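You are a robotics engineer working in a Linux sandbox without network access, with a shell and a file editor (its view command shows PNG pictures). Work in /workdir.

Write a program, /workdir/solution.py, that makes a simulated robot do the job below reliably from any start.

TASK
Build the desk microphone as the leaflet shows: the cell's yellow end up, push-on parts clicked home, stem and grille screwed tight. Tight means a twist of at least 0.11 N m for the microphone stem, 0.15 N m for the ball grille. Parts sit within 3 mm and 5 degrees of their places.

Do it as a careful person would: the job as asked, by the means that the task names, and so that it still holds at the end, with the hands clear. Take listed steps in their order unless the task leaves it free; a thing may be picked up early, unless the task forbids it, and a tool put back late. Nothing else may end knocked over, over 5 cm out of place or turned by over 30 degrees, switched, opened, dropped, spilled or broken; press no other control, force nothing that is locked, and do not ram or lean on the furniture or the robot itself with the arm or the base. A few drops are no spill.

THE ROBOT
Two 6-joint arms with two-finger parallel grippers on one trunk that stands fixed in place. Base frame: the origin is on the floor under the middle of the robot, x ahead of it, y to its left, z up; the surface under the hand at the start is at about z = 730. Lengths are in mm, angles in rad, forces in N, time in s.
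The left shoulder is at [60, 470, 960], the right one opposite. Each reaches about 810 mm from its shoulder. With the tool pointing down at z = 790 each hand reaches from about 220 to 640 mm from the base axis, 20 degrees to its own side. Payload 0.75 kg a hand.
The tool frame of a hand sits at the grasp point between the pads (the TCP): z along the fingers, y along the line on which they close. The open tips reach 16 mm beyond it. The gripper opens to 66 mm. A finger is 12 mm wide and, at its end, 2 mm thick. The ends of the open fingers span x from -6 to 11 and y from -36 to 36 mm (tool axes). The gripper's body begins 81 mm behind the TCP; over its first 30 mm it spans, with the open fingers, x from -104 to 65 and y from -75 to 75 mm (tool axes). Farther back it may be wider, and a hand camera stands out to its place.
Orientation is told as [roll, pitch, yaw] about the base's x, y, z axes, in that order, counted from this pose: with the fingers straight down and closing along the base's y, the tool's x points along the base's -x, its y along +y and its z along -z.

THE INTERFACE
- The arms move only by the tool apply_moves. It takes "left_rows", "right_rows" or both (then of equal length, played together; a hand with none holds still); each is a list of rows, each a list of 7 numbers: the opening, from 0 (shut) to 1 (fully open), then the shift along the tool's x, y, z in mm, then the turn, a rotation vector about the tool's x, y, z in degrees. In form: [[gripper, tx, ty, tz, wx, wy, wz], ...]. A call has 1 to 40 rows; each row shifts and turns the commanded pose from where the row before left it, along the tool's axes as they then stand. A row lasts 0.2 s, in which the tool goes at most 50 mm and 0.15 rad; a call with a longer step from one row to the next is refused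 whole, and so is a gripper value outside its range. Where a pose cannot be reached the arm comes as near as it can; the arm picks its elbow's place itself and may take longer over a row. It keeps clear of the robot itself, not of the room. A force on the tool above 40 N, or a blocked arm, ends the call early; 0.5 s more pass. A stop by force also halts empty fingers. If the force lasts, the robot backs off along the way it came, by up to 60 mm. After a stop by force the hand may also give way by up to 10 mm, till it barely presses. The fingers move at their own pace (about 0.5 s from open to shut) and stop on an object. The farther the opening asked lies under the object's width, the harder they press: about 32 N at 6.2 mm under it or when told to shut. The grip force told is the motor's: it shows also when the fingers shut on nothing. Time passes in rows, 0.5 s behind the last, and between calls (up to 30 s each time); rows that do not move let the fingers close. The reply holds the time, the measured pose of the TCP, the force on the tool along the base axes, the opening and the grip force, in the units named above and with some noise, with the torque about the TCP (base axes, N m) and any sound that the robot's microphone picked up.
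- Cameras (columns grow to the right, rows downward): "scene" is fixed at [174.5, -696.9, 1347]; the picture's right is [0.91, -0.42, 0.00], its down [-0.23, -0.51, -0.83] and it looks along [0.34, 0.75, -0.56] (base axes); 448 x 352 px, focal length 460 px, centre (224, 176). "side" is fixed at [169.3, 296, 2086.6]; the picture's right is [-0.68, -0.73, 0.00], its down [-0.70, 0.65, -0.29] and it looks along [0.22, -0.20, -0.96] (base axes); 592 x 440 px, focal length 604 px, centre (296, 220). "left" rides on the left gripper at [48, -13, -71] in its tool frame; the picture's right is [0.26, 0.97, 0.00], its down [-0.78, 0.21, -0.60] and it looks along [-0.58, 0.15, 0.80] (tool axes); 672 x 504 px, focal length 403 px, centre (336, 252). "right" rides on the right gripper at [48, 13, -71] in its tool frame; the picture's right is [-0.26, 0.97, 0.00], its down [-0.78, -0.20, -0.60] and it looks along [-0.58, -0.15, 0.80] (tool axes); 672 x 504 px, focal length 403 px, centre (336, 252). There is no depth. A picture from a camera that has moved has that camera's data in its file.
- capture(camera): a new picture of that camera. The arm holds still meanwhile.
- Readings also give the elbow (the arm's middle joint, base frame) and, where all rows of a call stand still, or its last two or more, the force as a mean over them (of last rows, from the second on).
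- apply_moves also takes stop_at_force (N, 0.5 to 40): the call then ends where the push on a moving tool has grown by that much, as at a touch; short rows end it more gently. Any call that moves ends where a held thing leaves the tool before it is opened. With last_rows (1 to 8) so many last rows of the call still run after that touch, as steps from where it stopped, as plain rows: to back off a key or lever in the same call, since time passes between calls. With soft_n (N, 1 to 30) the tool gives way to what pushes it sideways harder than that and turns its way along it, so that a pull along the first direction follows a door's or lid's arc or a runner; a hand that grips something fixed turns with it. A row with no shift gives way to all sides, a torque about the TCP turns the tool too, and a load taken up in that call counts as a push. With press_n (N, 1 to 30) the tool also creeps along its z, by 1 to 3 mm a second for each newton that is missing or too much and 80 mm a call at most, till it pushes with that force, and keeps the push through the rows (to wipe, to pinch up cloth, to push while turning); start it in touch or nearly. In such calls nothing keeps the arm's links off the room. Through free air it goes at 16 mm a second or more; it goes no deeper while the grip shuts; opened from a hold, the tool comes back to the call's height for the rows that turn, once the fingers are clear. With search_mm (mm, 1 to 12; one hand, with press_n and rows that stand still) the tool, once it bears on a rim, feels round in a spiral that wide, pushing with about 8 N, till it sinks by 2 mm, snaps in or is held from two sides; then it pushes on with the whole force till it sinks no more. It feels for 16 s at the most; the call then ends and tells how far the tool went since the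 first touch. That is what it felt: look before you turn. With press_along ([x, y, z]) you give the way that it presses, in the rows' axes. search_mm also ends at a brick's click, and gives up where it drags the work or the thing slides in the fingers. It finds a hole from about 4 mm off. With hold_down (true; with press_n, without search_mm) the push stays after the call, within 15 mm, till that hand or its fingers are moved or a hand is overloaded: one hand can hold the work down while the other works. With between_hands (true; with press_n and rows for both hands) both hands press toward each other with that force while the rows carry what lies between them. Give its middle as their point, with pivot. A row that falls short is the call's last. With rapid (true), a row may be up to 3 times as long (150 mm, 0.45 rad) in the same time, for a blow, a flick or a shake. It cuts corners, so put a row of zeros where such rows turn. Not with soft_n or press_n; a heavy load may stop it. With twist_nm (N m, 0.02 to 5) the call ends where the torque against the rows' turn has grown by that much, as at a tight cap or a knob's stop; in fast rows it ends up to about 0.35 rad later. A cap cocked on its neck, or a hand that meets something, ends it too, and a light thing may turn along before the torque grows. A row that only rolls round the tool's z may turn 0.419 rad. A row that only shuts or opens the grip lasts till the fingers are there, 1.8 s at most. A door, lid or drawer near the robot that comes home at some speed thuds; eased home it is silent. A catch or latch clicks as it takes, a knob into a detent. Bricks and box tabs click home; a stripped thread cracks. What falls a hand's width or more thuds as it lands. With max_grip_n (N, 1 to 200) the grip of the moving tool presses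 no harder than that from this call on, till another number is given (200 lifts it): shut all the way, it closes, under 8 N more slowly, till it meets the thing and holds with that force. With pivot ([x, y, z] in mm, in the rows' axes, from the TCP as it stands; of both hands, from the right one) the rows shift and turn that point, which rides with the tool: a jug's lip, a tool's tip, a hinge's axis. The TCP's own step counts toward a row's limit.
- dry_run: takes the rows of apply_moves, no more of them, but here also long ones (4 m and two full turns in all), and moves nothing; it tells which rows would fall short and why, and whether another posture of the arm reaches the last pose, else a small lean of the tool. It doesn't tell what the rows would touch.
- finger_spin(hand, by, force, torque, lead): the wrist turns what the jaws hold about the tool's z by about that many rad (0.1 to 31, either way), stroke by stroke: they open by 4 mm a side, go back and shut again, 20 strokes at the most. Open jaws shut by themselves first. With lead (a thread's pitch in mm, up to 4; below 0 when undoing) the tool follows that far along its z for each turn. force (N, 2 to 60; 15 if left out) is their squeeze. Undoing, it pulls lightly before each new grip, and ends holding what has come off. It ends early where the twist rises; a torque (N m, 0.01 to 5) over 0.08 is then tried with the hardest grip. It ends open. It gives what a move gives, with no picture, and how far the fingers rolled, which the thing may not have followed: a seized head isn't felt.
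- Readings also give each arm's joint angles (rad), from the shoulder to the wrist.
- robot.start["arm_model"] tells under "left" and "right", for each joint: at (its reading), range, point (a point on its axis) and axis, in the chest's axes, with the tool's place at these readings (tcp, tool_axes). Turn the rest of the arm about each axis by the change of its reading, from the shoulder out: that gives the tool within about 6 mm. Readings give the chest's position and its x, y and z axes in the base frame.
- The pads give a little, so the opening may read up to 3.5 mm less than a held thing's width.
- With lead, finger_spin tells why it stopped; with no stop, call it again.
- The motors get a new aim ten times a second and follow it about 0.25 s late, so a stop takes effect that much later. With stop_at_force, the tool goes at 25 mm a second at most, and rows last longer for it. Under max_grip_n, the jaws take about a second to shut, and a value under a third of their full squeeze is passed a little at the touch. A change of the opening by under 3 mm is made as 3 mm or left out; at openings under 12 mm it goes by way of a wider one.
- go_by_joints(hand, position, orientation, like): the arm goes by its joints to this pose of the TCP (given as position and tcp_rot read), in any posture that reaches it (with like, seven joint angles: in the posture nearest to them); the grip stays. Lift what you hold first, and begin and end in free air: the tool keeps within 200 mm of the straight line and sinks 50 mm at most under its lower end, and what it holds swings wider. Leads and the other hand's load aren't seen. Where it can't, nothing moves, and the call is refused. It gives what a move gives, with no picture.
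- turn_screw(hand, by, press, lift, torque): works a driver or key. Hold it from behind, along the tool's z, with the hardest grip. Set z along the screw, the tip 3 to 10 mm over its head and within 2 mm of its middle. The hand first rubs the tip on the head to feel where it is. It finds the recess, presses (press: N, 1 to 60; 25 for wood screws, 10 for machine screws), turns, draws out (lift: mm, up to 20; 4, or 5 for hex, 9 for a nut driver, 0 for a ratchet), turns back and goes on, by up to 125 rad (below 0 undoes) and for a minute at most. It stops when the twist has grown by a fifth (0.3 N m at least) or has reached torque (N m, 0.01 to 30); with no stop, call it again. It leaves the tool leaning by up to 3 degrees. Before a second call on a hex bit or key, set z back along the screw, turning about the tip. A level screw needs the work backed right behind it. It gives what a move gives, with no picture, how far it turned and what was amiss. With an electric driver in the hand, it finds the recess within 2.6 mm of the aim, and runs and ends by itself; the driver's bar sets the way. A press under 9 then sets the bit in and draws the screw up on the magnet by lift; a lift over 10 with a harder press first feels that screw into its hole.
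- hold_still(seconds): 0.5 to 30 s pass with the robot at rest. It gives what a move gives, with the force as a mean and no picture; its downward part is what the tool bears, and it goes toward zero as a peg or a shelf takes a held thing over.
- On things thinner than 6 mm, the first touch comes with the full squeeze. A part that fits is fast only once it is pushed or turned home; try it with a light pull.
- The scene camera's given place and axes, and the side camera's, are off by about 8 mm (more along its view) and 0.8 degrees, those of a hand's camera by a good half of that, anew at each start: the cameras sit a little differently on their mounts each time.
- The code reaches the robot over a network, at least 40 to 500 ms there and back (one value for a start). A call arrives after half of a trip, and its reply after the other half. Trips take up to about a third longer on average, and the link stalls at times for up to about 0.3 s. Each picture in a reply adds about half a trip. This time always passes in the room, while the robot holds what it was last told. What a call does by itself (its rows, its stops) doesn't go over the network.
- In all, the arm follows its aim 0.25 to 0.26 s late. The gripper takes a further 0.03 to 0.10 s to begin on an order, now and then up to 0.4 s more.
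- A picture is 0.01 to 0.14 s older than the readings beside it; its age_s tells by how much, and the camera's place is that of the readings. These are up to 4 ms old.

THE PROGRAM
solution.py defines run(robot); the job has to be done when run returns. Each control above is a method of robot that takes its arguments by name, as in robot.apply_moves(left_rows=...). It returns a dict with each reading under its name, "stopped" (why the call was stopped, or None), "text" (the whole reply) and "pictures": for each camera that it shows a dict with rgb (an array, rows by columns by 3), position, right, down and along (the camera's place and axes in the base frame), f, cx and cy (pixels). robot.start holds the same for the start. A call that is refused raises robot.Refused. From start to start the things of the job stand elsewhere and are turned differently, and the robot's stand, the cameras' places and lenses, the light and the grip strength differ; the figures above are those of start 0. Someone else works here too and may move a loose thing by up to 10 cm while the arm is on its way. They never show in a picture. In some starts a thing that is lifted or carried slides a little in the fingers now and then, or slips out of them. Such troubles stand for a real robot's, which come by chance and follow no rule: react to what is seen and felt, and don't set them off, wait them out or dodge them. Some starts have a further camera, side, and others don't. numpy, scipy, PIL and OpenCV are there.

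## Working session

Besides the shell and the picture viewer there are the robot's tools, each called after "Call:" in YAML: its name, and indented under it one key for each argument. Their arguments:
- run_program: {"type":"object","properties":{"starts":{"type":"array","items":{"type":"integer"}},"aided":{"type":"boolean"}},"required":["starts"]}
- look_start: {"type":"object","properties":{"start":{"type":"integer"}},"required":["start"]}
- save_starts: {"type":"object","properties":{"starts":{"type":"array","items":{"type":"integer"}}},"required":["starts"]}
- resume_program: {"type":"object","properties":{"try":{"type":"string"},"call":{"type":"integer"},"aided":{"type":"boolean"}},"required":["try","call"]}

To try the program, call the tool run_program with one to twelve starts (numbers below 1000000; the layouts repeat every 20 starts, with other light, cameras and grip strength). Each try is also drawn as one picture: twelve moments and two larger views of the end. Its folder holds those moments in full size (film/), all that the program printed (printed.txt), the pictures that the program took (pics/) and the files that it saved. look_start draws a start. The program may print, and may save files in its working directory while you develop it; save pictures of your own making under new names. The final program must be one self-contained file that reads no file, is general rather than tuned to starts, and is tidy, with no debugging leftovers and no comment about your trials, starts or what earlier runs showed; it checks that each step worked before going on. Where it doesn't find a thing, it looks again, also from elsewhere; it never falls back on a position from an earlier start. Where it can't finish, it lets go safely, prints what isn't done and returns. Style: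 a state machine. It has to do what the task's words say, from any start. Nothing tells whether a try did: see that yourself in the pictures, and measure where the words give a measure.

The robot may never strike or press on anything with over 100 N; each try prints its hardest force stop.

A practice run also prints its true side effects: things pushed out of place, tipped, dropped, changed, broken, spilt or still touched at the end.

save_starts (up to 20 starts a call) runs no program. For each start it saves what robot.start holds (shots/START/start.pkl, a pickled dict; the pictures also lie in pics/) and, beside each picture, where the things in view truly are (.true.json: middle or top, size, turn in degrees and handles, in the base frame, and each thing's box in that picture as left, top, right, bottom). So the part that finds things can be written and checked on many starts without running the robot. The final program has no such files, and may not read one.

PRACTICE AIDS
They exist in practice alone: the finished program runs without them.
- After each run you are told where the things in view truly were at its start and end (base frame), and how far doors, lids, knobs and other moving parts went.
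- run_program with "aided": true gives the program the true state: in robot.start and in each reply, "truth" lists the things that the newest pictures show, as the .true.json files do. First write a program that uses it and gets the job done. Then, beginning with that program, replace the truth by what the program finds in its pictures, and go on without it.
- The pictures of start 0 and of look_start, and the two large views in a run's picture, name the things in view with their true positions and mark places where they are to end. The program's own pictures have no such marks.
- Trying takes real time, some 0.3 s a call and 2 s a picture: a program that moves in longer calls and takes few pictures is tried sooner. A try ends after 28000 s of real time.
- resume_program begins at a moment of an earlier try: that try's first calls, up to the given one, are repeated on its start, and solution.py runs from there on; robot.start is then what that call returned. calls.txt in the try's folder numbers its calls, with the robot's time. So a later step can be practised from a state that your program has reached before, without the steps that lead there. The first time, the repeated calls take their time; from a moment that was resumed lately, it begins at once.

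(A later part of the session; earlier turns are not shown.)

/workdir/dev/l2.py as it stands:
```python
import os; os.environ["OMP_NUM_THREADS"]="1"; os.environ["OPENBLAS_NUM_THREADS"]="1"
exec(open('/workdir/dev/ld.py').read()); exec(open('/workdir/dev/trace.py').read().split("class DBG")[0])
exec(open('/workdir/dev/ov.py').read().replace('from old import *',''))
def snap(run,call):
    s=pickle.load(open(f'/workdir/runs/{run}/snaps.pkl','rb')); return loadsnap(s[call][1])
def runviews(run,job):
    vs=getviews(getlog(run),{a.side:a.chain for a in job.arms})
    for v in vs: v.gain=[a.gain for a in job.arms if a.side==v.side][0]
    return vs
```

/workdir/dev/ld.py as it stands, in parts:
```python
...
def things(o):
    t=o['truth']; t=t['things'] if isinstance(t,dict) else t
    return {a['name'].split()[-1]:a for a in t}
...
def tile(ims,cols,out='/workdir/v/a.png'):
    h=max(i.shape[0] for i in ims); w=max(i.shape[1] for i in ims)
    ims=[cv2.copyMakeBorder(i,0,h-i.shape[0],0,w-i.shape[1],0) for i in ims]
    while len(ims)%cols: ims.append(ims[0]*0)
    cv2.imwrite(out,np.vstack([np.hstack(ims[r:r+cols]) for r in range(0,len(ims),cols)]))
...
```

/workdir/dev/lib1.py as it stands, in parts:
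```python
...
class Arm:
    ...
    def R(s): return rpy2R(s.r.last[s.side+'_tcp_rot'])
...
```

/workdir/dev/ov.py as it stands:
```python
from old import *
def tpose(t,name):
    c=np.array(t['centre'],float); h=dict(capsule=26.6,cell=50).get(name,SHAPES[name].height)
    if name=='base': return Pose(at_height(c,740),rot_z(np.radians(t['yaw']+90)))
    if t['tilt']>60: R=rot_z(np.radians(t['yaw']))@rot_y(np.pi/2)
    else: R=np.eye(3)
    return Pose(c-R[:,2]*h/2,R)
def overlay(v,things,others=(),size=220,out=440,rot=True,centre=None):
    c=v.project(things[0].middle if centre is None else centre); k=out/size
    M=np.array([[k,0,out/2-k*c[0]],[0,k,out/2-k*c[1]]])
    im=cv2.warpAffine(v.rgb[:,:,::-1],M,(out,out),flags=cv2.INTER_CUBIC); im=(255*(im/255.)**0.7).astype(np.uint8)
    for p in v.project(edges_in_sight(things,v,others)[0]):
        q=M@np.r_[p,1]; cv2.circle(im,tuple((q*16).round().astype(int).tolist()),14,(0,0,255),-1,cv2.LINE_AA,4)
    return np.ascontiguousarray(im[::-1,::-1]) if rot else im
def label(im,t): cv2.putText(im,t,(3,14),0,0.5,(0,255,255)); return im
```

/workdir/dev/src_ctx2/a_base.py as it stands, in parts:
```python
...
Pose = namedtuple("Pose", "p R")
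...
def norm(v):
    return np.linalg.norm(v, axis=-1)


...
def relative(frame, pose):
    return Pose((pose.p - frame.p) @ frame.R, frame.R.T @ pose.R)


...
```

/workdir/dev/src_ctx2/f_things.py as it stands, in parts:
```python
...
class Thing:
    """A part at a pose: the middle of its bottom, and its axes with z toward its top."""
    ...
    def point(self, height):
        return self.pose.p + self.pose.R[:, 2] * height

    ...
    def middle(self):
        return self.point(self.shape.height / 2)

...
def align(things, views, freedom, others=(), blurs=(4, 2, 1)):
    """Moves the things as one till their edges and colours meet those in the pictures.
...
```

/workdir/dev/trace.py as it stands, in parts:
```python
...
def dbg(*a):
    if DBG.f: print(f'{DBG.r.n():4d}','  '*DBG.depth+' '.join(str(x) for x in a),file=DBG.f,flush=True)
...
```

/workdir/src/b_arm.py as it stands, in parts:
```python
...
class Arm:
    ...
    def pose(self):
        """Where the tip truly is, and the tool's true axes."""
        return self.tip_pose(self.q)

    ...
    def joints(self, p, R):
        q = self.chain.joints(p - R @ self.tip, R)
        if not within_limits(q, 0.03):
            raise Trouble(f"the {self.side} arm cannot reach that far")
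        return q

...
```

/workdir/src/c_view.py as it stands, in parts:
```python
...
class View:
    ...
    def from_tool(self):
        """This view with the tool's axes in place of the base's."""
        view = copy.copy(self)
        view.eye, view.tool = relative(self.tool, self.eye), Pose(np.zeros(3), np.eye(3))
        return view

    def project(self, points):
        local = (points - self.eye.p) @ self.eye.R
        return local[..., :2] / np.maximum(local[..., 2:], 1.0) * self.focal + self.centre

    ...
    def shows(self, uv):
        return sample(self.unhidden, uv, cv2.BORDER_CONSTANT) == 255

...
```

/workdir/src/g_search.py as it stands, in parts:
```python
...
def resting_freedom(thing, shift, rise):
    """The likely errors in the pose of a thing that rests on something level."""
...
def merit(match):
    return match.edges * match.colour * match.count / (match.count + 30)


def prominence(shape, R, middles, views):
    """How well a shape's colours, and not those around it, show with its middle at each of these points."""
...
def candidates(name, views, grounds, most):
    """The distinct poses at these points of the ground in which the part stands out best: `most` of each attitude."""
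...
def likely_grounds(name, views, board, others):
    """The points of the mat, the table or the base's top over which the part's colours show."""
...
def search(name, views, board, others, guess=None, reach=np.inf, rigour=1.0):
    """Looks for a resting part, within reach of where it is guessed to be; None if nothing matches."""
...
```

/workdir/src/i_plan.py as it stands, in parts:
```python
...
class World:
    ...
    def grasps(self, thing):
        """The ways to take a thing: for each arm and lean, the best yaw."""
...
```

Call:
run_program:
  starts: [9,10,11,13,14,15,16]
  aided: true

```text
start 9: the program ran to its end; ended at 1175 s after 858 calls; force stops 0; side effects: none; picture: runs/038_start9/film.png
truly, at the start (base frame, mm): microphone cell middle [374.0, -396.0, 765.0], turned 154.0 degrees; channel colour ring middle [428.0, -196.0, 745.0], turned 57.0 degrees; gain wheel knob middle [549.0, 72.0, 748.0], turned -37.0 degrees; talk button cap middle [414.0, 215.0, 748.0], turned 132.0 degrees; microphone stem middle [486.0, 113.0, 750.0], turned -166.0 degrees; microphone barrel middle [374.0, 290.0, 756.0], turned 49.0 degrees; ball grille middle [554.0, -313.0, 768.0], turned -136.0 degrees; microphone capsule middle [488.0, 50.0, 753.0], turned 174.0 degrees; microphone base middle [473.0, -50.0, 758.0], turned -90.0 degrees; microphone work board middle [528.0, -50.0, 750.0], turned -90.0 degrees; microphone leaflet middle [692.0, -50.0, 873.0], turned -90.0 degrees
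truly, at the end (base frame, mm): microphone cell middle [346.0, 89.0, 893.0], turned -39.0 degrees; channel colour ring middle [346.0, 89.0, 889.0], turned 175.0 degrees; gain wheel knob middle [303.0, 58.0, 774.0], turned 25.0 degrees; talk button cap middle [354.0, 36.0, 773.0], turned 116.0 degrees; microphone stem middle [347.0, 89.0, 800.0], turned 64.0 degrees; microphone barrel middle [346.0, 89.0, 868.0], turned 51.0 degrees; ball grille middle [346.0, 90.0, 922.0], turned -38.0 degrees
The microphone is built.

start 10: the program ran to its end; ended at 1220 s after 907 calls; force stops 0; side effects: none; picture: runs/038_start10/film.png
truly, at the start (base frame, mm): microphone cell middle [291.0, -49.0, 765.0], turned -151.0 degrees; channel colour ring middle [514.0, -197.0, 745.0], turned 98.0 degrees; gain wheel knob middle [508.0, 201.0, 748.0], turned -97.0 degrees; talk button cap middle [388.0, 398.0, 748.0], turned 66.0 degrees; microphone stem middle [525.0, 347.0, 750.0], turned 126.0 degrees; microphone barrel middle [427.0, 472.0, 756.0], turned 171.0 degrees; ball grille middle [351.0, -242.0, 768.0], turned -13.0 degrees; microphone capsule middle [392.0, -59.0, 753.0], turned -141.0 degrees; microphone base middle [423.0, 100.0, 758.0], turned -90.0 degrees; microphone work board middle [478.0, 100.0, 750.0], turned -90.0 degrees; microphone leaflet middle [642.0, 100.0, 873.0], turned -90.0 degrees
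truly, at the end (base frame, mm): microphone cell middle [349.0, 65.0, 893.0], turned -133.0 degrees; channel colour ring middle [348.0, 65.0, 889.0], turned -175.0 degrees; gain wheel knob middle [302.0, 92.0, 774.0], turned 53.0 degrees; talk button cap middle [304.0, 36.0, 773.0], turned 120.0 degrees; microphone stem middle [349.0, 65.0, 800.0], turned -10.0 degrees; microphone barrel middle [349.0, 65.0, 868.0], turned 50.0 degrees; ball grille middle [348.0, 65.0, 922.0], turned -105.0 degrees; microphone capsule middle [348.0, 65.0, 918.0], turned -110.0 degrees
The microphone is built.

start 11: the program ran to its end; ended at 1146 s after 869 calls; force stops 0; side effects: none; picture: runs/038_start11/film.png
truly, at the start (base frame, mm): microphone cell middle [466.0, -96.0, 765.0], turned 103.0 degrees; channel colour ring middle [497.0, -271.0, 745.0], turned 168.0 degrees; gain wheel knob middle [333.0, 108.0, 748.0], turned -64.0 degrees; talk button cap middle [298.0, 245.0, 748.0], turned 142.0 degrees; microphone stem middle [379.0, 137.0, 750.0], turned 169.0 degrees; microphone barrel middle [412.0, 305.0, 756.0], turned 50.0 degrees; ball grille middle [306.0, -217.0, 768.0], turned -7.0 degrees; microphone capsule middle [518.0, -322.0, 753.0], turned -51.0 degrees; microphone base middle [423.0, 0.0, 758.0], turned -90.0 degrees; microphone work board middle [478.0, 0.0, 750.0], turned -90.0 degrees; microphone leaflet middle [642.0, 0.0, 873.0], turned -90.0 degrees
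truly, at the end (base frame, mm): microphone cell middle [307.0, 42.0, 893.0], turned 114.0 degrees; channel colour ring middle [307.0, 41.0, 889.0], turned -100.0 degrees; gain wheel knob middle [256.0, 57.0, 774.0], turned -21.0 degrees; talk button cap middle [270.0, 3.0, 773.0], turned -141.0 degrees; microphone stem middle [308.0, 41.0, 800.0], turned 38.0 degrees; microphone barrel middle [308.0, 42.0, 868.0], turned 50.0 degrees; ball grille middle [307.0, 42.0, 922.0], turned -118.0 degrees
The microphone is built.

start 13: the program ran to its end; ended at 1252 s after 916 calls; force stops 0; side effects: none; picture: runs/038_start13/film.png
truly, at the start (base frame, mm): microphone cell middle [349.0, -148.0, 765.0], turned -153.0 degrees; channel colour ring middle [360.0, -306.0, 745.0], turned -105.0 degrees; gain wheel knob middle [449.0, 193.0, 748.0], turned -168.0 degrees; talk button cap middle [292.0, 54.0, 748.0], turned 39.0 degrees; microphone stem middle [415.0, 326.0, 750.0], turned -127.0 degrees; microphone barrel middle [514.0, 198.0, 756.0], turned 2.0 degrees; ball grille middle [421.0, -216.0, 768.0], turned -36.0 degrees; microphone capsule middle [290.0, -332.0, 753.0], turned 92.0 degrees; microphone base middle [423.0, -50.0, 758.0], turned -90.0 degrees; microphone work board middle [478.0, -50.0, 750.0], turned -90.0 degrees; microphone leaflet middle [642.0, -50.0, 873.0], turned -90.0 degrees
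truly, at the end (base frame, mm): microphone cell middle [301.0, 45.0, 893.0], turned -3.0 degrees; channel colour ring middle [301.0, 46.0, 889.0], turned -150.0 degrees; gain wheel knob middle [248.0, 45.0, 774.0], turned -51.0 degrees; talk button cap middle [277.0, -3.0, 773.0], turned -29.0 degrees; microphone stem middle [302.0, 45.0, 800.0], turned 31.0 degrees; microphone barrel middle [302.0, 45.0, 868.0], turned 7.0 degrees; ball grille middle [302.0, 46.0, 922.0], turned -148.0 degrees; microphone capsule middle [302.0, 45.0, 918.0], turned -106.0 degrees
The microphone is built.

start 14: the program ran to its end; ended at 1149 s after 814 calls; force stops 0; side effects: none; picture: runs/038_start14/film.png
truly, at the start (base frame, mm): microphone cell middle [391.0, -169.0, 765.0], turned 46.0 degrees; channel colour ring middle [325.0, -312.0, 745.0], turned -117.0 degrees; gain wheel knob middle [453.0, 54.0, 748.0], turned -38.0 degrees; talk button cap middle [490.0, 109.0, 748.0], turned -164.0 degrees; microphone stem middle [399.0, 149.0, 750.0], turned -162.0 degrees; microphone barrel middle [438.0, 312.0, 756.0], turned 52.0 degrees; ball grille middle [537.0, -313.0, 768.0], turned 97.0 degrees; microphone capsule middle [486.0, -399.0, 753.0], turned -9.0 degrees; microphone base middle [423.0, -50.0, 758.0], turned -90.0 degrees; microphone work board middle [478.0, -50.0, 750.0], turned -90.0 degrees; microphone leaflet middle [642.0, -50.0, 873.0], turned -90.0 degrees
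truly, at the end (base frame, mm): channel colour ring middle [309.0, 47.0, 890.0], turned 58.0 degrees; gain wheel knob middle [254.0, 41.0, 774.0], turned -116.0 degrees; talk button cap middle [287.0, -4.0, 773.0], turned -160.0 degrees; microphone stem middle [308.0, 45.0, 800.0], turned -8.0 degrees; microphone barrel middle [308.0, 46.0, 868.0], turned 14.0 degrees; ball grille middle [308.0, 46.0, 923.0], turned 79.0 degrees; microphone capsule middle [308.0, 46.0, 919.0], turned -95.0 degrees
The microphone is built.

start 15: the program ran to its end; ended at 1322 s after 909 calls; force stops 0; side effects: none; picture: runs/038_start15/film.png
truly, at the start (base frame, mm): microphone cell middle [391.0, -63.0, 765.0], turned -9.0 degrees; channel colour ring middle [496.0, -256.0, 745.0], turned 39.0 degrees; gain wheel knob middle [363.0, 224.0, 748.0], turned 18.0 degrees; talk button cap middle [469.0, 198.0, 748.0], turned -93.0 degrees; microphone stem middle [411.0, 252.0, 750.0], turned 177.0 degrees; microphone barrel middle [521.0, 384.0, 756.0], turned 38.0 degrees; ball grille middle [310.0, 47.0, 768.0], turned -165.0 degrees; microphone capsule middle [385.0, -216.0, 753.0], turned -46.0 degrees; microphone base middle [423.0, 100.0, 758.0], turned -90.0 degrees; microphone work board middle [478.0, 100.0, 750.0], turned -90.0 degrees; microphone leaflet middle [642.0, 100.0, 873.0], turned -90.0 degrees
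truly, at the end (base frame, mm): microphone cell middle [306.0, 42.0, 893.0], turned 7.0 degrees; channel colour ring middle [307.0, 42.0, 889.0], turned 125.0 degrees; gain wheel knob middle [259.0, 69.0, 774.0], turned 139.0 degrees; talk button cap middle [260.0, 13.0, 773.0], turned -17.0 degrees; microphone stem middle [306.0, 41.0, 800.0], turned 49.0 degrees; microphone barrel middle [306.0, 42.0, 868.0], turned 106.0 degrees; ball grille middle [307.0, 42.0, 922.0], turned 164.0 degrees
The microphone is built.

start 16: the program ran to its end; ended at 1140 s after 769 calls; force stops 0; side effects: none; picture: runs/038_start16/film.png
truly, at the start (base frame, mm): microphone cell middle [412.0, -210.0, 765.0], turned 104.0 degrees; channel colour ring middle [307.0, -265.0, 745.0], turned -109.0 degrees; gain wheel knob middle [340.0, 234.0, 748.0], turned 97.0 degrees; talk button cap middle [320.0, 369.0, 748.0], turned -23.0 degrees; microphone stem middle [419.0, 370.0, 750.0], turned 62.0 degrees; microphone barrel middle [398.0, 209.0, 756.0], turned -138.0 degrees; ball grille middle [417.0, -125.0, 768.0], turned 59.0 degrees; microphone capsule middle [348.0, -131.0, 753.0], turned 49.0 degrees; microphone base middle [423.0, 0.0, 758.0], turned -90.0 degrees; microphone work board middle [478.0, 0.0, 750.0], turned -90.0 degrees; microphone leaflet middle [642.0, 0.0, 873.0], turned -90.0 degrees
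truly, at the end (base frame, mm): microphone cell middle [304.0, 47.0, 893.0], turned -8.0 degrees; channel colour ring middle [304.0, 46.0, 889.0], turned 111.0 degrees; gain wheel knob middle [250.0, 47.0, 774.0], turned -21.0 degrees; talk button cap middle [279.0, -2.0, 773.0], turned 52.0 degrees; microphone stem middle [304.0, 46.0, 800.0], turned 31.0 degrees; microphone barrel middle [304.0, 46.0, 868.0], turned -84.0 degrees; ball grille middle [304.0, 47.0, 922.0], turned 24.0 degrees; microphone capsule middle [304.0, 47.0, 918.0], turned 150.0 degrees
The microphone is built.
```

```bash
cd /workdir; dev/sum.sh 038 | cut -c1-600; awk '/== offer barrel/{f=1} f' runs/038_start14/dbg.txt | grep -E "==|push|heard|barrel \[|END" | cut -c1-190 | head -70
```

```text
--- 038_start10
| @60: drag | cap@92: F O C | knob@142: F O C | stem@193: F [193 there is no way to take the stem] R SV F [220 there is no way to take the stem] R SV F D F O S C | barrel@394: F D F O C | cell@491: F O C | ring@539: F O C | capsule@598: F O C P C | grille@684: F O S C ST C finish t=1212 n=904
   END cap:z+0 knob:z+0 stem:z+0 barrel:z+0,xy+0+0 cell:z+0,t1 ring:z+0 capsule:z+0 grille:z+0,xy-1+0
--- 038_start11
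| knob@60: F D | @99: drag | cap@128: F O C | knob@173: F O C | stem@228: F D F O S C | barrel@357: F F D F O C | cell@455: F O C | ring@512: F O C | capsule@567: F O C P C | grille@656: F O [679 the grille does not sit in the hand as it should] R D F O S C finish t=1139 n=866
   END cap:z+0 knob:z+0 stem:z+0 barrel:z+0,xy+0+1 cell:z+0 ring:z+0 capsule:z+0 grille:z+0,xy-1+1
--- 038_start13
| cap@60: F D | @100: drag | cap@130: F O C | knob@182: F O C | stem@227: F D F O S C | barrel@360: F D F O C | cell@446: F O C | ring@511: F O C | capsule@567: F O C P C | grille@658: F O S C ST C ST C finish t=1244 n=913
   END cap:z+0 knob:z+0 stem:z+0 barrel:z+0,xy+0+0 cell:z+0 ring:z+0 capsule:z+0 grille:z+0,xy+0+1
--- 038_start14
| @60: drag | cap@92: F O C | knob@146: F O C | stem@200: F F D F O S C | barrel@330: F D F O C | cell@419: F O C | ring@467: F O C | capsule@517: F O C P C | grille@598: F O S C ST C finish t=1142 n=811
   END cap:z+0 knob:z+0 stem:z+0 barrel:z+0,xy+0+1,t1 cell:z+1,t1 ring:z+1,t1 capsule:z+1,t1 grille:z+1,xy+0+1,t1
--- 038_start15
| grille@60: F [65 the grille is not where it was seen] R SV F D | @130: drag | cap@160: F O C | knob@204: F O C | stem@254: F F D F O S C | barrel@391: F D F O C | cell@497: F O C | ring@552: F O O C | capsule@640: F O C P C | grille@720: F O S C finish t=1314 n=906
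   END cap:z+0 knob:z+0 stem:z+0 barrel:z+0,xy+0+1,t1 cell:z+0,t1 ring:z+0,t1 capsule:z+0,t1 grille:z+0,xy+1+1,t1
--- 038_start16
| @60: drag | cap@90: F O C | knob@137: F O C | stem@192: F D F O S C | barrel@329: F F D F O C | cell@422: F O C | ring@472: F O C | capsule@522: F O C P C | grille@609: F O S C finish t=1132 n=766
   END cap:z+0 knob:z+0 stem:z+0 barrel:z+0,xy+0+0,t1 cell:z+0,t1 ring:z+0,t1 capsule:z+0,t1 grille:z+0,xy+0+1,t1
--- 038_start9
| capsule@60: F D | @99: drag | cap@134: F O C | knob@183: F O O C | stem@273: F D F O S C | barrel@408: F F D F O C | cell@493: F O C | ring@547: F O C | capsule@609: F O C P C | grille@692: F O S C finish t=1168 n=855
   END cap:z+0 knob:z+0 stem:z+0 barrel:z+0,xy-1+0,t1 cell:z+0,t1 ring:z+0,t1 capsule:z+0,t1 grille:z+0,xy-1+1,t1
 384 == offer barrel t=564
 388   align(hand) x1 barrel [ 2.3 -0.1 37. ] ax [-0.012  0.006 -1.   ] moved [ 0.5 -0.   1.4] e0.56 c0.80 n508 m0.42 true [ 1.7  2.3 37.7] 
 388   align(hand) x1 barrel [ 0.7 -0.2 37.6] ax [ 0.053  0.021 -0.998] moved [-1.1 -0.1  2. ] e0.37 c0.83 n498 m0.29 true [ 1.7  2.3 37.7] 
 402   push l 4N miss [-1.   1.5  0.1] n8 clicks 2 F[ 1.6 -3.2  5.7] w22.5 
 411   push l 30N miss [-0.5  0.8  4.4] n9 clicks 3 F[-1.6  1.1 14.8] w22.5 
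 414 == check barrel t=602
 419   align x1 barrel [305.6  43.7 867.1] ax [-0.003  0.004  1.   ] moved [ 0.   0.2 -0.3] e0.51 c0.58 n398 m0.27 true [307.  45. 868.] tilt 1 yaw 7.0 
 419   align x1 barrel [305.7  43.7 866.9] ax [-0.003  0.004  1.   ] moved [ 0.1 -0.  -0.3] e0.51 c0.58 n396 m0.27 true [307.  45. 868.] tilt 1 yaw 7.0 
 419 == choose barrel t=607
 419 == fetch cell t=607
 437 == carry cell t=634
 437 == offer cell t=634
 441   align x1 barrel [305.4  43.6 866.8] ax [-0.     0.014  1.   ] moved [-0.1  0.1 -0.6] e0.57 c0.68 n298 m0.35 true [307.  45. 868.] tilt 0 yaw 7.0 
 459   push r 4N miss [-0.3 -0.5 -1.5] n9 clicks 3 F[ 0.5 -0.2  3.5] w12.6 
 462 == check cell t=663
 467   align x2 barrel [305.9  43.9 866.8] ax [-0.004  0.003  1.   ] moved [ 0.2  0.3 -0.1] e0.54 c0.81 n439 m0.41 true [308.  45. 868.] tilt 1 yaw 7.0 
 467 == choose cell t=668
 467 == fetch ring t=668
 484 == carry ring t=690
 484 == offer ring t=690
 488   align x2 barrel [305.6  43.5 867.2] ax [-0.012  0.018  1.   ] moved [-0.1  0.7  0.2] e0.57 c0.64 n445 m0.34 true [308.  45. 868.] tilt 1 yaw 7.0 
 506   push r 4N miss [0.5 1.2 0.3] n11 clicks 3 F[-1.1  0.   5.6] w31.7 
 509   push r 4N miss [0.  1.7 3.6] n3 clicks 3 F[ 3.3  4.5 13.1] w31.5 
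 512 == check ring t=726
 517   align x3 barrel [305.8  44.3 867.1] ax [-0.005  0.016  1.   ] moved [0.1 1.  0.5] e0.49 c0.84 n506 m0.39 true [307.  45. 868.] tilt 1 yaw 7.0 
 517 == choose ring t=735
 517 == fetch capsule t=735
 534 == carry capsule t=758
 534 == offer capsule t=758
 538   align x3 barrel [305.2  44.2 866.9] ax [-0.011  0.007  1.   ] moved [0.  0.4 0.4] e0.42 c0.73 n532 m0.29 true [307.  45. 868.] tilt 1 yaw 7.0 
 554   push r 4N miss [ 0.3 -0.1 -0.2] n7 clicks 3 F[-1.4 -1.1  4.2] w22.9 
 562   push r 14N miss [ 0.8 -1.6  3.8] n8 clicks 3 F[-2.9 -2.4 15.7] w22.9 
 565 == check capsule t=796
 570   align x4 barrel [306.1  44.  866.9] ax [0.002 0.003 1.   ] moved [0.7 0.2 0.3] e0.58 c0.85 n549 m0.47 true [308.  45. 868.] tilt 0 yaw 7.0 
 570 == press capsule t=805
 590   push r 30N miss [-0.9 -0.4  6.7] n9 clicks 4 F[ 1.4  1.3 17.9] w0.0 
 593 == check capsule t=831
 598   align x4 barrel [305.7  43.6 866.4] ax [-0.007 -0.012  1.   ] moved [ 0.5 -0.1 -0.3] e0.51 c0.81 n552 m0.39 true [307.  44. 868.] tilt 0 yaw 7.0 
 598 == choose capsule t=836
 598 == fetch grille t=836
 616 == carry grille t=861
 616 == offer grille t=861
 620   align x4 barrel [306.8  44.7 866.2] ax [-0.021 -0.027  0.999] moved [ 1.5  1.  -0.4] e0.54 c0.85 n335 m0.42 true [307.  44. 868.] tilt 0 yaw 7.0 
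 645   push r 4N miss [-1.6  2.   2.3] n17 clicks 4 F[-0.7 -0.1  7.2] w44.1 
 648 == screw grille t=904
 653   align x5 barrel [306.6  43.1 867.3] ax [ 0.028 -0.015  1.   ] moved [ 0.8 -0.4  0.3] e0.25 c0.86 n608 m0.20 true [307.  46. 868.] tilt 2 yaw 19.0 
 759 == check grille t=1058
 765   align x5 barrel [306.7  45.  868.1] ax [0.026 0.012 1.   ] moved [1.3 0.8 0.5] e0.35 c0.86 n375 m0.28 true [309.  46. 869.] tilt 2 yaw 14.0 
 776   align x5 barrel [306.5  44.8 867.9] ax [0.025 0.015 1.   ] moved [1.1 0.7 0.3] e0.35 c0.80 n918 m0.27 true [309.  46. 869.] tilt 2 yaw 14.0 
 776 == straighten grille t=1090
 795 == check grille t=1120
 800   align x5 barrel [305.5  44.8 868.4] ax [0.001 0.004 1.   ] moved [0.2 0.3 0.2] e0.36 c0.86 n370 m0.28 true [308.  46. 868.] tilt 1 yaw 14.0 
 811   align x5 barrel [305.5  45.  868.6] ax [0.007 0.013 1.   ] moved [0.3 0.6 0.4] e0.39 c0.81 n926 m0.30 true [308.  46. 868.] tilt 1 yaw 14.0 
 811 == choose grille t=1142
 811 == finish grille t=1142
 814 END base true [290.  32. 758.] tilt 0 yaw -54.0
 814 END cap true [287.  -4. 773.] tilt 0 yaw -160.0
 814 END knob true [254.  41. 774.] tilt 0 yaw -116.0
 814 END stem true [308.  45. 800.] tilt 0 yaw -8.0
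 814 END barrel true [308.  46. 868.] tilt 1 yaw 14.0
 814 END cell true [308.  46. 894.] tilt 1 yaw 134.0
 814 END ring true [309.  47. 890.] tilt 1 yaw 58.0
 814 END capsule true [308.  46. 919.] tilt 1 yaw -95.0
 814 END grille true [308.  46. 923.] tilt 1 yaw 79.0
```

```bash
cd /workdir; awk '$1>=190 && $1<=300' runs/038_start10/dbg.txt | grep -E "stem|==" | cut -c1-190; echo; awk '$1>=656 && $1<=720' runs/038_start11/dbg.txt | cut -c1-190; echo;  awk '$1>=183 && $1<=273' runs/038_start9/dbg.txt | grep -E "push|lower|==|align" | cut -c1-190
```

```text
 193 == choose knob t=282
 193 == fetch stem t=282
 193   plan stem NONE 
 193   !! TROUBLE there is no way to take the stem @ fetch
 193 == recover stem t=282
 197 == survey stem t=286
 220 == identify stem t=322
 220   search stem NONE 0.11352986440107991 true [523. 346. 750.] tilt 90 yaw -145.0 (3.0s)
 220 == choose stem t=322
 220 == fetch stem t=322
 220   plan stem NONE 
 220   !! TROUBLE there is no way to take the stem @ fetch
 220 == recover stem t=322
 224 == survey stem t=344
 248 == identify stem t=382
 248   search stem [514.3 342.9 748.5] ax [-0.575  0.818  0.007] e0.32 c0.75 n267 m0.22 true [523. 346. 750.] tilt 90 yaw -145.0 (2.6s)
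 248 == choose stem t=382
 248 == fetch stem t=382
 248   plan stem left cost 4.8 lean 19 open 37 q [0.14 0.58 1.87 0.5  0.46 1.88] 
 254   search stem [516.9 345.6 750. ] ax [-0.579  0.815 -0.002] e0.46 c0.96 n269 m0.40 true [523. 346. 750.] tilt 90 yaw -145.0 
 264   shut l stem at [507.2 357.5 750. ] F[ 2.8 -1.1 -0.1] w19.6 grip 32.6 
 265   align(hand) x1 stem [19.  -0.1 14.4] ax [-0.948  0.001 -0.319] moved [ 1.5 -0.1 -0.3] e0.48 c0.96 n164 m0.39 true [22.6 -5.8 15. ] 
 265   align(hand) x1 stem [15.9  0.2 18.6] ax [-0.924  0.004 -0.382] moved [-1.6  0.2  3.9] e0.48 c0.96 n165 m0.39 true [22.6 -5.8 15. ] 
 266 == carry stem t=425
 266 == set_down stem t=425
 269   align(hand) x1 stem [18.8 -0.5 15.2] ax [-0.946  0.025 -0.322] moved [-0.2 -0.4  0.8] e0.53 c0.90 n163 m0.40 true [20.9  0.9 10.8] 
 269   align(hand) x1 stem [19.9 -0.4 16.2] ax [-0.925  0.008 -0.381] moved [ 0.9 -0.3  1.8] e0.52 c0.89 n160 m0.39 true [20.9  0.9 10.8] 
 286 == choose stem t=454
 286 == fetch stem t=454
 286   plan stem left cost 0.1 lean 0 open 37 q [ 0.77  0.32  2.09 -0.01  0.68 -0.04] 
 291   search stem [309.5 224.9 775.4] ax [0. 0. 1.] e0.50 c0.48 n359 m0.22 true [316. 226. 776.] tilt 0 yaw 0.0 

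 656   align x4 base [289.1  34.  751.2] ax [0. 0. 1.] moved [-0.3  0.2  0.1] e0.64 c0.75 n52 m0.31 true [286.  36. 758.] tilt 0 yaw -75.0 
 656   align x4 barrel [309.3  37.9 866.1] ax [-0.025 -0.03   0.999] moved [-1.2 -1.4 -0.6] e0.55 c0.85 n568 m0.44 true [306.  40. 868.] tilt 3 yaw 53.0 
 656   align x1 capsule [308.1  36.6 917.9] ax [-0.025 -0.03   0.999] moved [ 0.1  0.2 -0.1] e0.58 c0.88 n303 m0.47 true [305.  38. 918.] tilt 3 yaw -64.0 
 656 == choose capsule t=861
 656 == fetch grille t=861
 656   plan grille right cost 0.4 lean 25 open 65 q [ 0.6   0.54  1.88  0.4   1.06 -2.52] 
 661   search grille [ 307.3 -217.5  765.8] ax [0. 0. 1.] e0.26 c0.81 n244 m0.19 true [ 306. -217.  768.] tilt 0 yaw -7.0 
 672   lower r to [ 307.3 -217.5  769.6] miss [-0.5 -0.3 -0.1] n9 trim [-6.2  0.2 -2.8 -0.3  5.8  0.4] F[ 0.4 -0.4 -0.5] w66.1 
 673   shut r grille at [ 307.6 -218.5  769.3] F[-0.1  0.6 -1.2] w47.5 grip 32.7 
 674   align(hand) x1 grille [ 0.4 -1.7 12. ] ax [-0.435  0.009 -0.9  ] moved [-1.2 -1.7 -0.2] e0.27 c0.85 n206 m0.20 true [ 0.5 -1.4 10.2] 
 674   align(hand) x1 grille [ 1.8 -1.  10.7] ax [-0.481 -0.006 -0.877] moved [ 0.3 -1.  -1.5] e0.37 c0.82 n207 m0.27 true [ 0.5 -1.4 10.2] 
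 675 == carry grille t=886
 675   dest seat [307.7  36.1 926.4] cost 0.0 slant -26 
 675 == offer grille t=886
 679   align(hand) x1 grille [ 0.3 -1.9 12.1] ax [-0.429  0.008 -0.903] moved [-0.  -0.1  0.2] e0.22 c0.83 n396 m0.17 true [ 2.2  2.5 10.1] 
 679   align(hand) x1 grille [ 2.3 -1.8 15.1] ax [-0.41   0.006 -0.912] moved [ 1.9 -0.   3.1] e0.28 c0.74 n388 m0.19 true [ 2.2  2.5 10.1] 
 679   !! TROUBLE the grille does not sit in the hand as it should @ watch_held < offer
 679 == recover grille t=893
 682 == carry grille t=897
 682   dest stand [ 268.  -132.   769.6] cost 3.7 slant -26 
 682 == set_down grille t=897
 684   align(hand) x1 grille [ 0.8 -1.6 11.8] ax [-0.442  0.013 -0.897] moved [ 0.4  0.1 -0.2] e0.29 c0.80 n207 m0.20 true [-0.3 -0.4 10.9] 
 684   align(hand) x1 grille [-1.8 -1.9 13.9] ax [-0.356  0.005 -0.934] moved [-2.2 -0.2  1.9] e0.23 c0.84 n192 m0.17 true [-0.3 -0.4 10.9] 
 690   lower r to [ 268.  -132.   776.7] miss [ 0.4  0.5 -0.1] n6 trim [-4.4 -1.3  5.7 -5.6 -5.5 -6.8] F[0.5 0.5 0. ] w47.5 
 697   push r 4N miss [-0.8 -0.9  6.6] n7 clicks 4 F[-3.3 -0.8 11.8] w47.1 
 700 == choose grille t=919
 700 == fetch grille t=919
 700   plan grille right cost 0.4 lean 25 open 65 q [ 0.8   0.55  1.86  0.57  0.93 -2.19] 
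 705   search grille [ 269.2 -135.5  767.9] ax [ 0. -0.  1.] e0.26 c0.77 n246 m0.18 true [ 267. -134.  768.] tilt 0 yaw -20.0 
 717   lower r to [ 269.2 -135.5  771.7] miss [-0.4 -0.7 -1.1] n10 trim [-0.6  0.6 -6.  -2.2  9.5  0.2] F[-1.6 -1.9  0.2] w65.4 
 718   shut r grille at [ 268.4 -135.9  771. ] F[-2.  -1.7  0.2] w47.1 grip 32.8 
 719   align(hand) x1 grille [ 2.3 -0.6 11.2] ax [-0.409  0.002 -0.913] moved [ 0.  -0.6 -0.2] e0.40 c0.83 n192 m0.29 true [-0.5 -0.6 12.7] 
 719   align(hand) x1 grille [ 1.  -0.9 12.7] ax [-0.478 -0.009 -0.878] moved [-1.4 -0.9  1.3] e0.39 c0.83 n192 m0.28 true [-0.5 -0.6 12.7] 
 720 == carry grille t=941
 720   dest seat [307.7  36.1 926.6] cost 0.0 slant -24 
 720 == offer grille t=941

 183   align x2 base [345.1  68.5 753.2] ax [0. 0. 1.] moved [-0.4  0.3  0.7] e0.60 c0.97 n539 m0.55 true [338.  69. 758.] tilt 0 yaw -23.0 
 183   align x1 cap [361.1  35.6 775.4] ax [0. 0. 1.] moved [-0.1  0.2  1.1] e0.70 c1.00 n187 m0.60 true [354.  36. 773.] tilt 0 yaw 116.0 
 183 == choose cap t=297
 183 == fetch knob t=297
 202   lower l to [555.9  70.9 749.9] miss [ 0.7 -0.2 -1.5] n12 trim [-4.3 -3.4  6.8 -9.5 -0.5  1.8] F[ 1.  -1.6  0.2] w38.1 
 204   align(hand) x1 knob [3.3 0.5 8.9] ax [-0.427  0.002 -0.904] moved [ 0.1  0.5 -0.6] e0.65 c0.99 n109 m0.51 true [ 9.2 -3.3  7.2] 
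 204   align(hand) x1 knob [3.6 0.5 8.6] ax [-0.429  0.002 -0.903] moved [ 0.4  0.5 -1. ] e0.68 c0.99 n109 m0.52 true [ 9.2 -3.3  7.2] 
 205 == carry knob t=321
 205 == offer knob t=321
 209   align(hand) x1 knob [3.6 0.4 8.7] ax [-0.428  0.004 -0.904] moved [ 0.3 -0.1 -0.2] e0.65 c0.93 n224 m0.53 true [9.8 2.2 6.6] 
 209   align(hand) x1 knob [3.7 0.4 8.6] ax [-0.429  0.005 -0.903] moved [ 0.4 -0.1 -0.4] e0.65 c0.93 n220 m0.53 true [9.8 2.2 6.6] 
 209   align x2 base [345.1  69.  753.4] ax [0. 0. 1.] moved [0.  0.4 0.2] e0.51 c1.00 n381 m0.47 true [338.  69. 758.] tilt 0 yaw -23.0 
 226   lower l to [309.9  58.  778.7] miss [-0.4  0.6  0.5] n16 trim [ 2.1  1.6 -8.2 -0.4 12.1  3.3] F[-1.2  2.   0.1] w20.7 
 238   push l 4N miss [-0.1 -1.4  9.3] n12 clicks 1 F[ 2.6 -5.3 10.5] w20.7 
 240 == carry knob t=373
 240 == offer knob t=373
 244   align(hand) x1 knob [3.6 0.4 8.7] ax [-0.427  0.004 -0.904] moved [-0. -0. -0.] e0.65 c0.93 n224 m0.53 true [9.7 2.7 7.2] 
 244   align(hand) x1 knob [3.6 0.4 8.6] ax [-0.426  0.006 -0.905] moved [-0.  -0.  -0.1] e0.65 c0.93 n222 m0.53 true [9.7 2.7 7.2] 
 244   align x2 base [344.8  68.9 753.5] ax [0. 0. 1.] moved [-0.4 -0.1  0.1] e0.53 c0.99 n369 m0.48 true [338.  69. 758.] tilt 0 yaw -23.0 
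 255   lower l to [309.5  58.  778.8] miss [-0.4 -0.1 -0.6] n10 trim [-3.7  3.5 -1.1 -7.8  1.2  4.6] F[-0.9  1.  -0.2] w20.7 
 261   push l 4N miss [ 0.4  1.  -0. ] n6 clicks 1 F[-2.9  4.   4.8] w20.7 
 265   push l 14N miss [0.1 0.6 3.9] n4 clicks 2 F[-1.6  5.3 16.8] w20.7 
 268 == check knob t=402
 273   align x3 base [345.4  68.3 753.2] ax [0. 0. 1.] moved [ 0.6 -0.6 -0.3] e0.58 c0.98 n743 m0.55 true [338.  69. 758.] tilt 0 yaw -23.0 
 273   align x1 knob [310.   57.4 775. ] ax [0. 0. 1.] moved [-0.1 -0.1 -0.3] e0.57 c0.96 n183 m0.47 true [303.  58. 774.] tilt 0 yaw 25.0 
 273 == choose knob t=408
 273 == fetch stem t=408
```

```bash
cd /workdir; grep -E "search stem" runs/038_start10/dbg.txt | head -2 | cut -c1-170; cat > /tmp/a.py <<'E'
exec(open('/workdir/dev/l2.py').read())
import re,collections
S=collections.defaultdict(list)
for f in glob.glob('/workdir/runs/03[478]_start*/dbg.txt'):
    if '037_start19' in f or '037_start21' in f: continue
    L=[l for l in open(f) if 'align(hand)' in l]
    for a,b in zip(L[::2],L[1::2]):
        n=a.split()[3]; e=[(float(m[1]),float(m[2])) for m in (re.search(r' e([-\d.]+) c([\d.]+)',x) for x in (a,b))]
        S[n].append(e[1] if e[1][0]+.7*e[1][1]>e[0][0]+.7*e[0][1]+.08 else e[0])
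for n,v in S.items(): v=np.array(v); print(n,len(v),np.sort(v[:,0])[:5],np.median(v[:,0]),np.sort(v[:,1])[:4])
job=snap('038_start10',193); W=job.world; t=W.things['stem']; print(t.middle,t.pose.R[:,2])
for g in sorted(W.grasps(t),key=lambda g:g.cost)[:6]:
    held = Thing(t.name, relative(Pose(g.point - g.R @ g.tip, g.R), t.pose))
    print(g.cost,g.arm.side,g.R[:,2],g.arm.chain.joints(g.point-g.R@g.tip,g.R))
job=snap('038_start11',682); vs=[v for v in runviews('038_start11',job) if v.i in (674,677,679,684)]
ims=[]
for v in vs:
    v=v.from_tool(); th=Thing('grille',job.arm.held.pose); m=align([th],[v],np.diag([1.5,1.5,1.5,.02,.02,.01]),(),(3,2,1)); print(m,th.middle,th.pose.R[:,2])
    ims.append(label(overlay(v,[th],size=340,out=560,centre=th.point(31.7)),str(v.i)))
tile(ims,2)
E
python /tmp/a.py
```

```text
  60   search stem [ 632.8 -110.   775.9] ax [0. 0. 1.] e0.17 c0.88 n167 m0.13 true [525. 347. 750.] tilt 90 yaw 126.0 (2.9s)
 220   search stem NONE 0.11352986440107991 true [523. 346. 750.] tilt 90 yaw -145.0 (3.0s)
cell 36 [0.4 0.5 0.6 0.6 0.6] 0.745 [0.5 0.5 0.6 0.6]
cap 46 [0.5 0.5 0.5 0.6 0.6] 0.69 [0.9 0.9 0.9 1. ]
knob 41 [0.5 0.5 0.6 0.6 0.6] 0.61 [0.3 0.8 0.9 0.9]
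stem 68 [0.2 0.4 0.4 0.4 0.4] 0.475 [0.4 0.4 0.5 0.5]
barrel 73 [0.3 0.4 0.4 0.4 0.4] 0.48 [0.3 0.4 0.5 0.6]
ring 33 [0.7 0.7 0.7 0.7 0.7] 0.72 [0.8 0.8 0.9 0.9]
capsule 34 [0.5 0.6 0.6 0.6 0.6] 0.64 [0.5 0.7 0.7 0.7]
grille 37 [0.2 0.3 0.3 0.3 0.3] 0.35 [0.6 0.6 0.7 0.7]
[ 632.8 -110.   775.9] [0. 0. 1.]
inf left [ 0.  0. -1.] None
inf left [ 0.  0. -1.] None
inf left [ 0.3  0.  -1. ] None
inf left [ 0.3  0.  -1. ] None
inf left [ 0.4  0.  -0.9] None
inf left [ 0.4  0.  -0.9] None
Match(edges=np.float64(0.2844227753036743), colour=np.float64(0.8690036025982584), count=205) [ 0.9 -1.  11.4] [-0.5 -0.  -0.9]
Match(edges=np.float64(0.34966434005996605), colour=np.float64(0.8102187289235165), count=191) [ 2.9 -0.4 10.1] [-0.4  0.  -0.9]
Match(edges=np.float64(0.3418321727282308), colour=np.float64(0.8071048322750463), count=190) [ 3.  -0.4 10. ] [-0.4  0.  -0.9]
Match(edges=np.float64(0.29126811516147055), colour=np.float64(0.7999549996820907), count=209) [ 0.8 -1.7 11.8] [-0.4  0.  -0.9]
```

View /workdir/v/a.png

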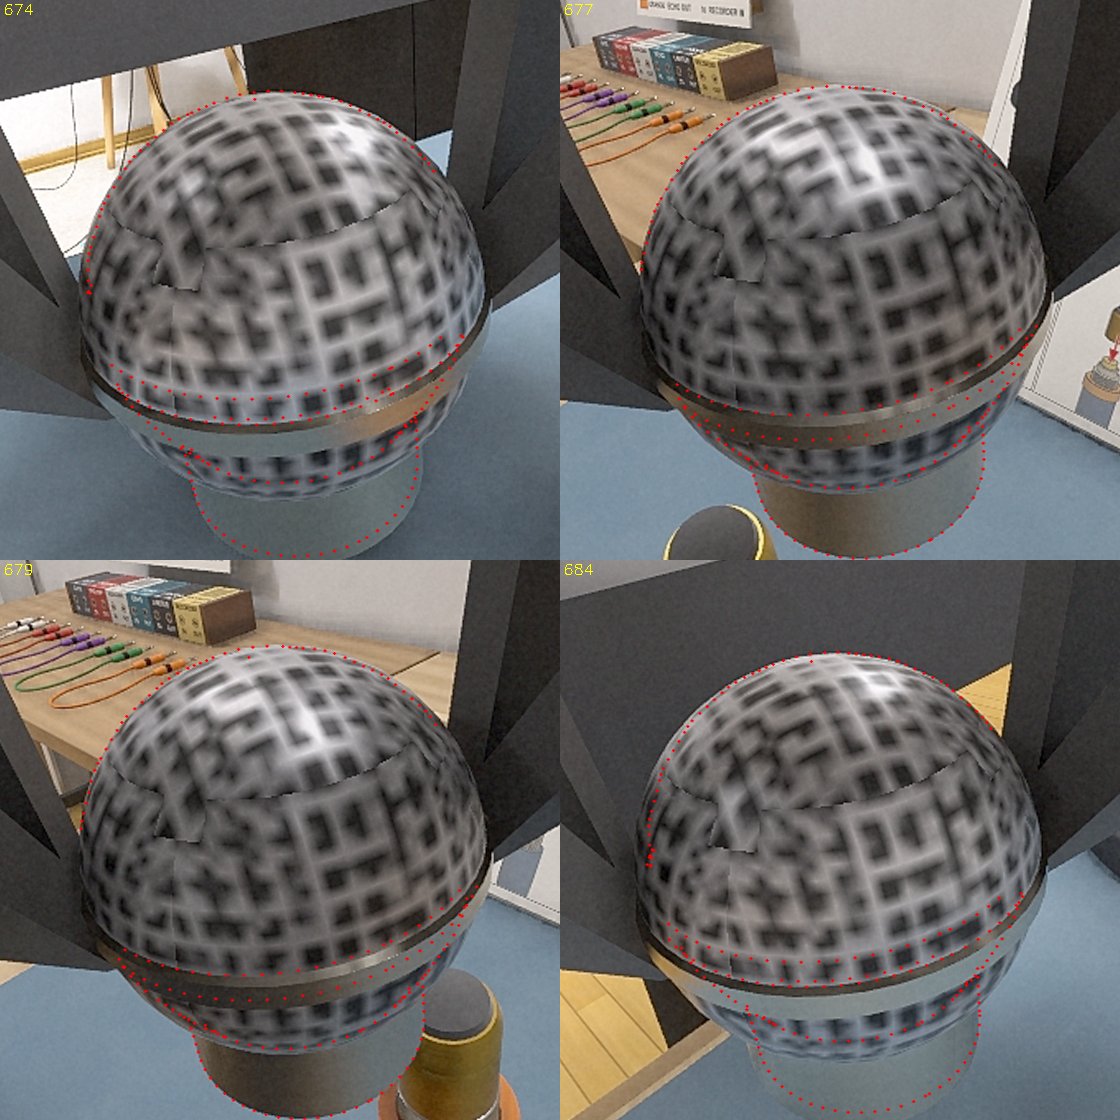

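```bash
cd /workdir; cat > /tmp/a.py <<'E'
exec(open('/workdir/dev/l2.py').read())
run='038_start10'
job=snap(run,92); W=job.world; allv=runviews(run,job)
ims=[]
for c in (60,220):
    vs=allv[8:13]+allv[21:26] if c==60 else [v for v in allv if v.i<=c][-10:]
    T=[v for v in allv if v.i<=c][-1].truth; print(T['stem'])
    th=Thing('stem',tpose(dict(T['stem'],yaw=126),'stem'))
    m=align([th],vs,resting_freedom(th,4,2),(),(4,2,1)); print(m,merit(m),th.middle,th.pose.R[:,2])
    g=likely_grounds('stem',vs,W.board,[]); print('ground dist',norm((g-th.middle)[:,:2]).min())
    print('prom',prominence(th.shape,th.pose.R,th.middle[None],vs))
    for t in candidates('stem',vs,g,4): print('  cand',t.middle,t.pose.R[:,2],prominence(t.shape,t.pose.R,t.middle[None],vs))
    for v in vs:
        if v.shows(v.project(th.middle)[None])[0]: ims.append(label(overlay(v,[th],size=140,out=300),str(v.i)))
tile(ims,4)
E
python /tmp/a.py
```

```text
{'name': 'microphone stem', 'centre': [525.0, 347.0, 750.0], 'size': [21.0, 21.0, 72.0], 'yaw': 126.0, 'tilt': 90, 'foot_top_z': [740.0, 761.0]}
Match(edges=np.float64(0.27403496745391004), colour=np.float64(0.9263284870402421), count=318) 0.231963086728935 [519.7 346.6 749.6] [-0.6  0.8  0. ]
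ground dist 1.3951584031972684
prom [0.8]
  cand [504. 200. 776.] [0. 0. 1.] [0.6]
  cand [ 620. -112.  776.] [0. 0. 1.] [0.5]
  cand [ 644. -112.  776.] [0. 0. 1.] [0.5]
  cand [608. 312. 776.] [0. 0. 1.] [0.5]
  cand [520.  348.  750.5] [-0.7  0.7  0. ] [0.8]
  cand [528.  340.  750.5] [ 0.5 -0.9  0. ] [0.7]
  cand [520.  348.  750.5] [ 0.5 -0.9  0. ] [0.7]
  cand [528.  336.  750.5] [-0.5  0.9  0. ] [0.6]
{'name': 'microphone stem', 'centre': [523.0, 346.0, 750.0], 'size': [21.0, 21.0, 72.0], 'yaw': -145.0, 'tilt': 90, 'foot_top_z': [737.0, 763.0]}
Match(edges=np.float64(0.14240221439528494), colour=np.float64(0.7605226974084828), count=287) 0.09805089385469398 [525.4 344.1 749.9] [-0.6  0.8  0. ]
ground dist 1.3913383807217001
prom [0.4]
  cand [272.  32. 776.] [0. 0. 1.] [0.6]
  cand [320.  36. 776.] [0. 0. 1.] [0.5]
  cand [448. 448. 776.] [0. 0. 1.] [0.5]
  cand [272.  44. 776.] [0. 0. 1.] [0.5]
  cand [516.  344.  750.5] [-0.7  0.7  0. ] [0.7]
  cand [524.  336.  750.5] [ 0.5 -0.9  0. ] [0.7]
  cand [516.  344.  750.5] [ 0.7 -0.7  0. ] [0.6]
  cand [524.  336.  750.5] [-0.7  0.7  0. ] [0.6]
```

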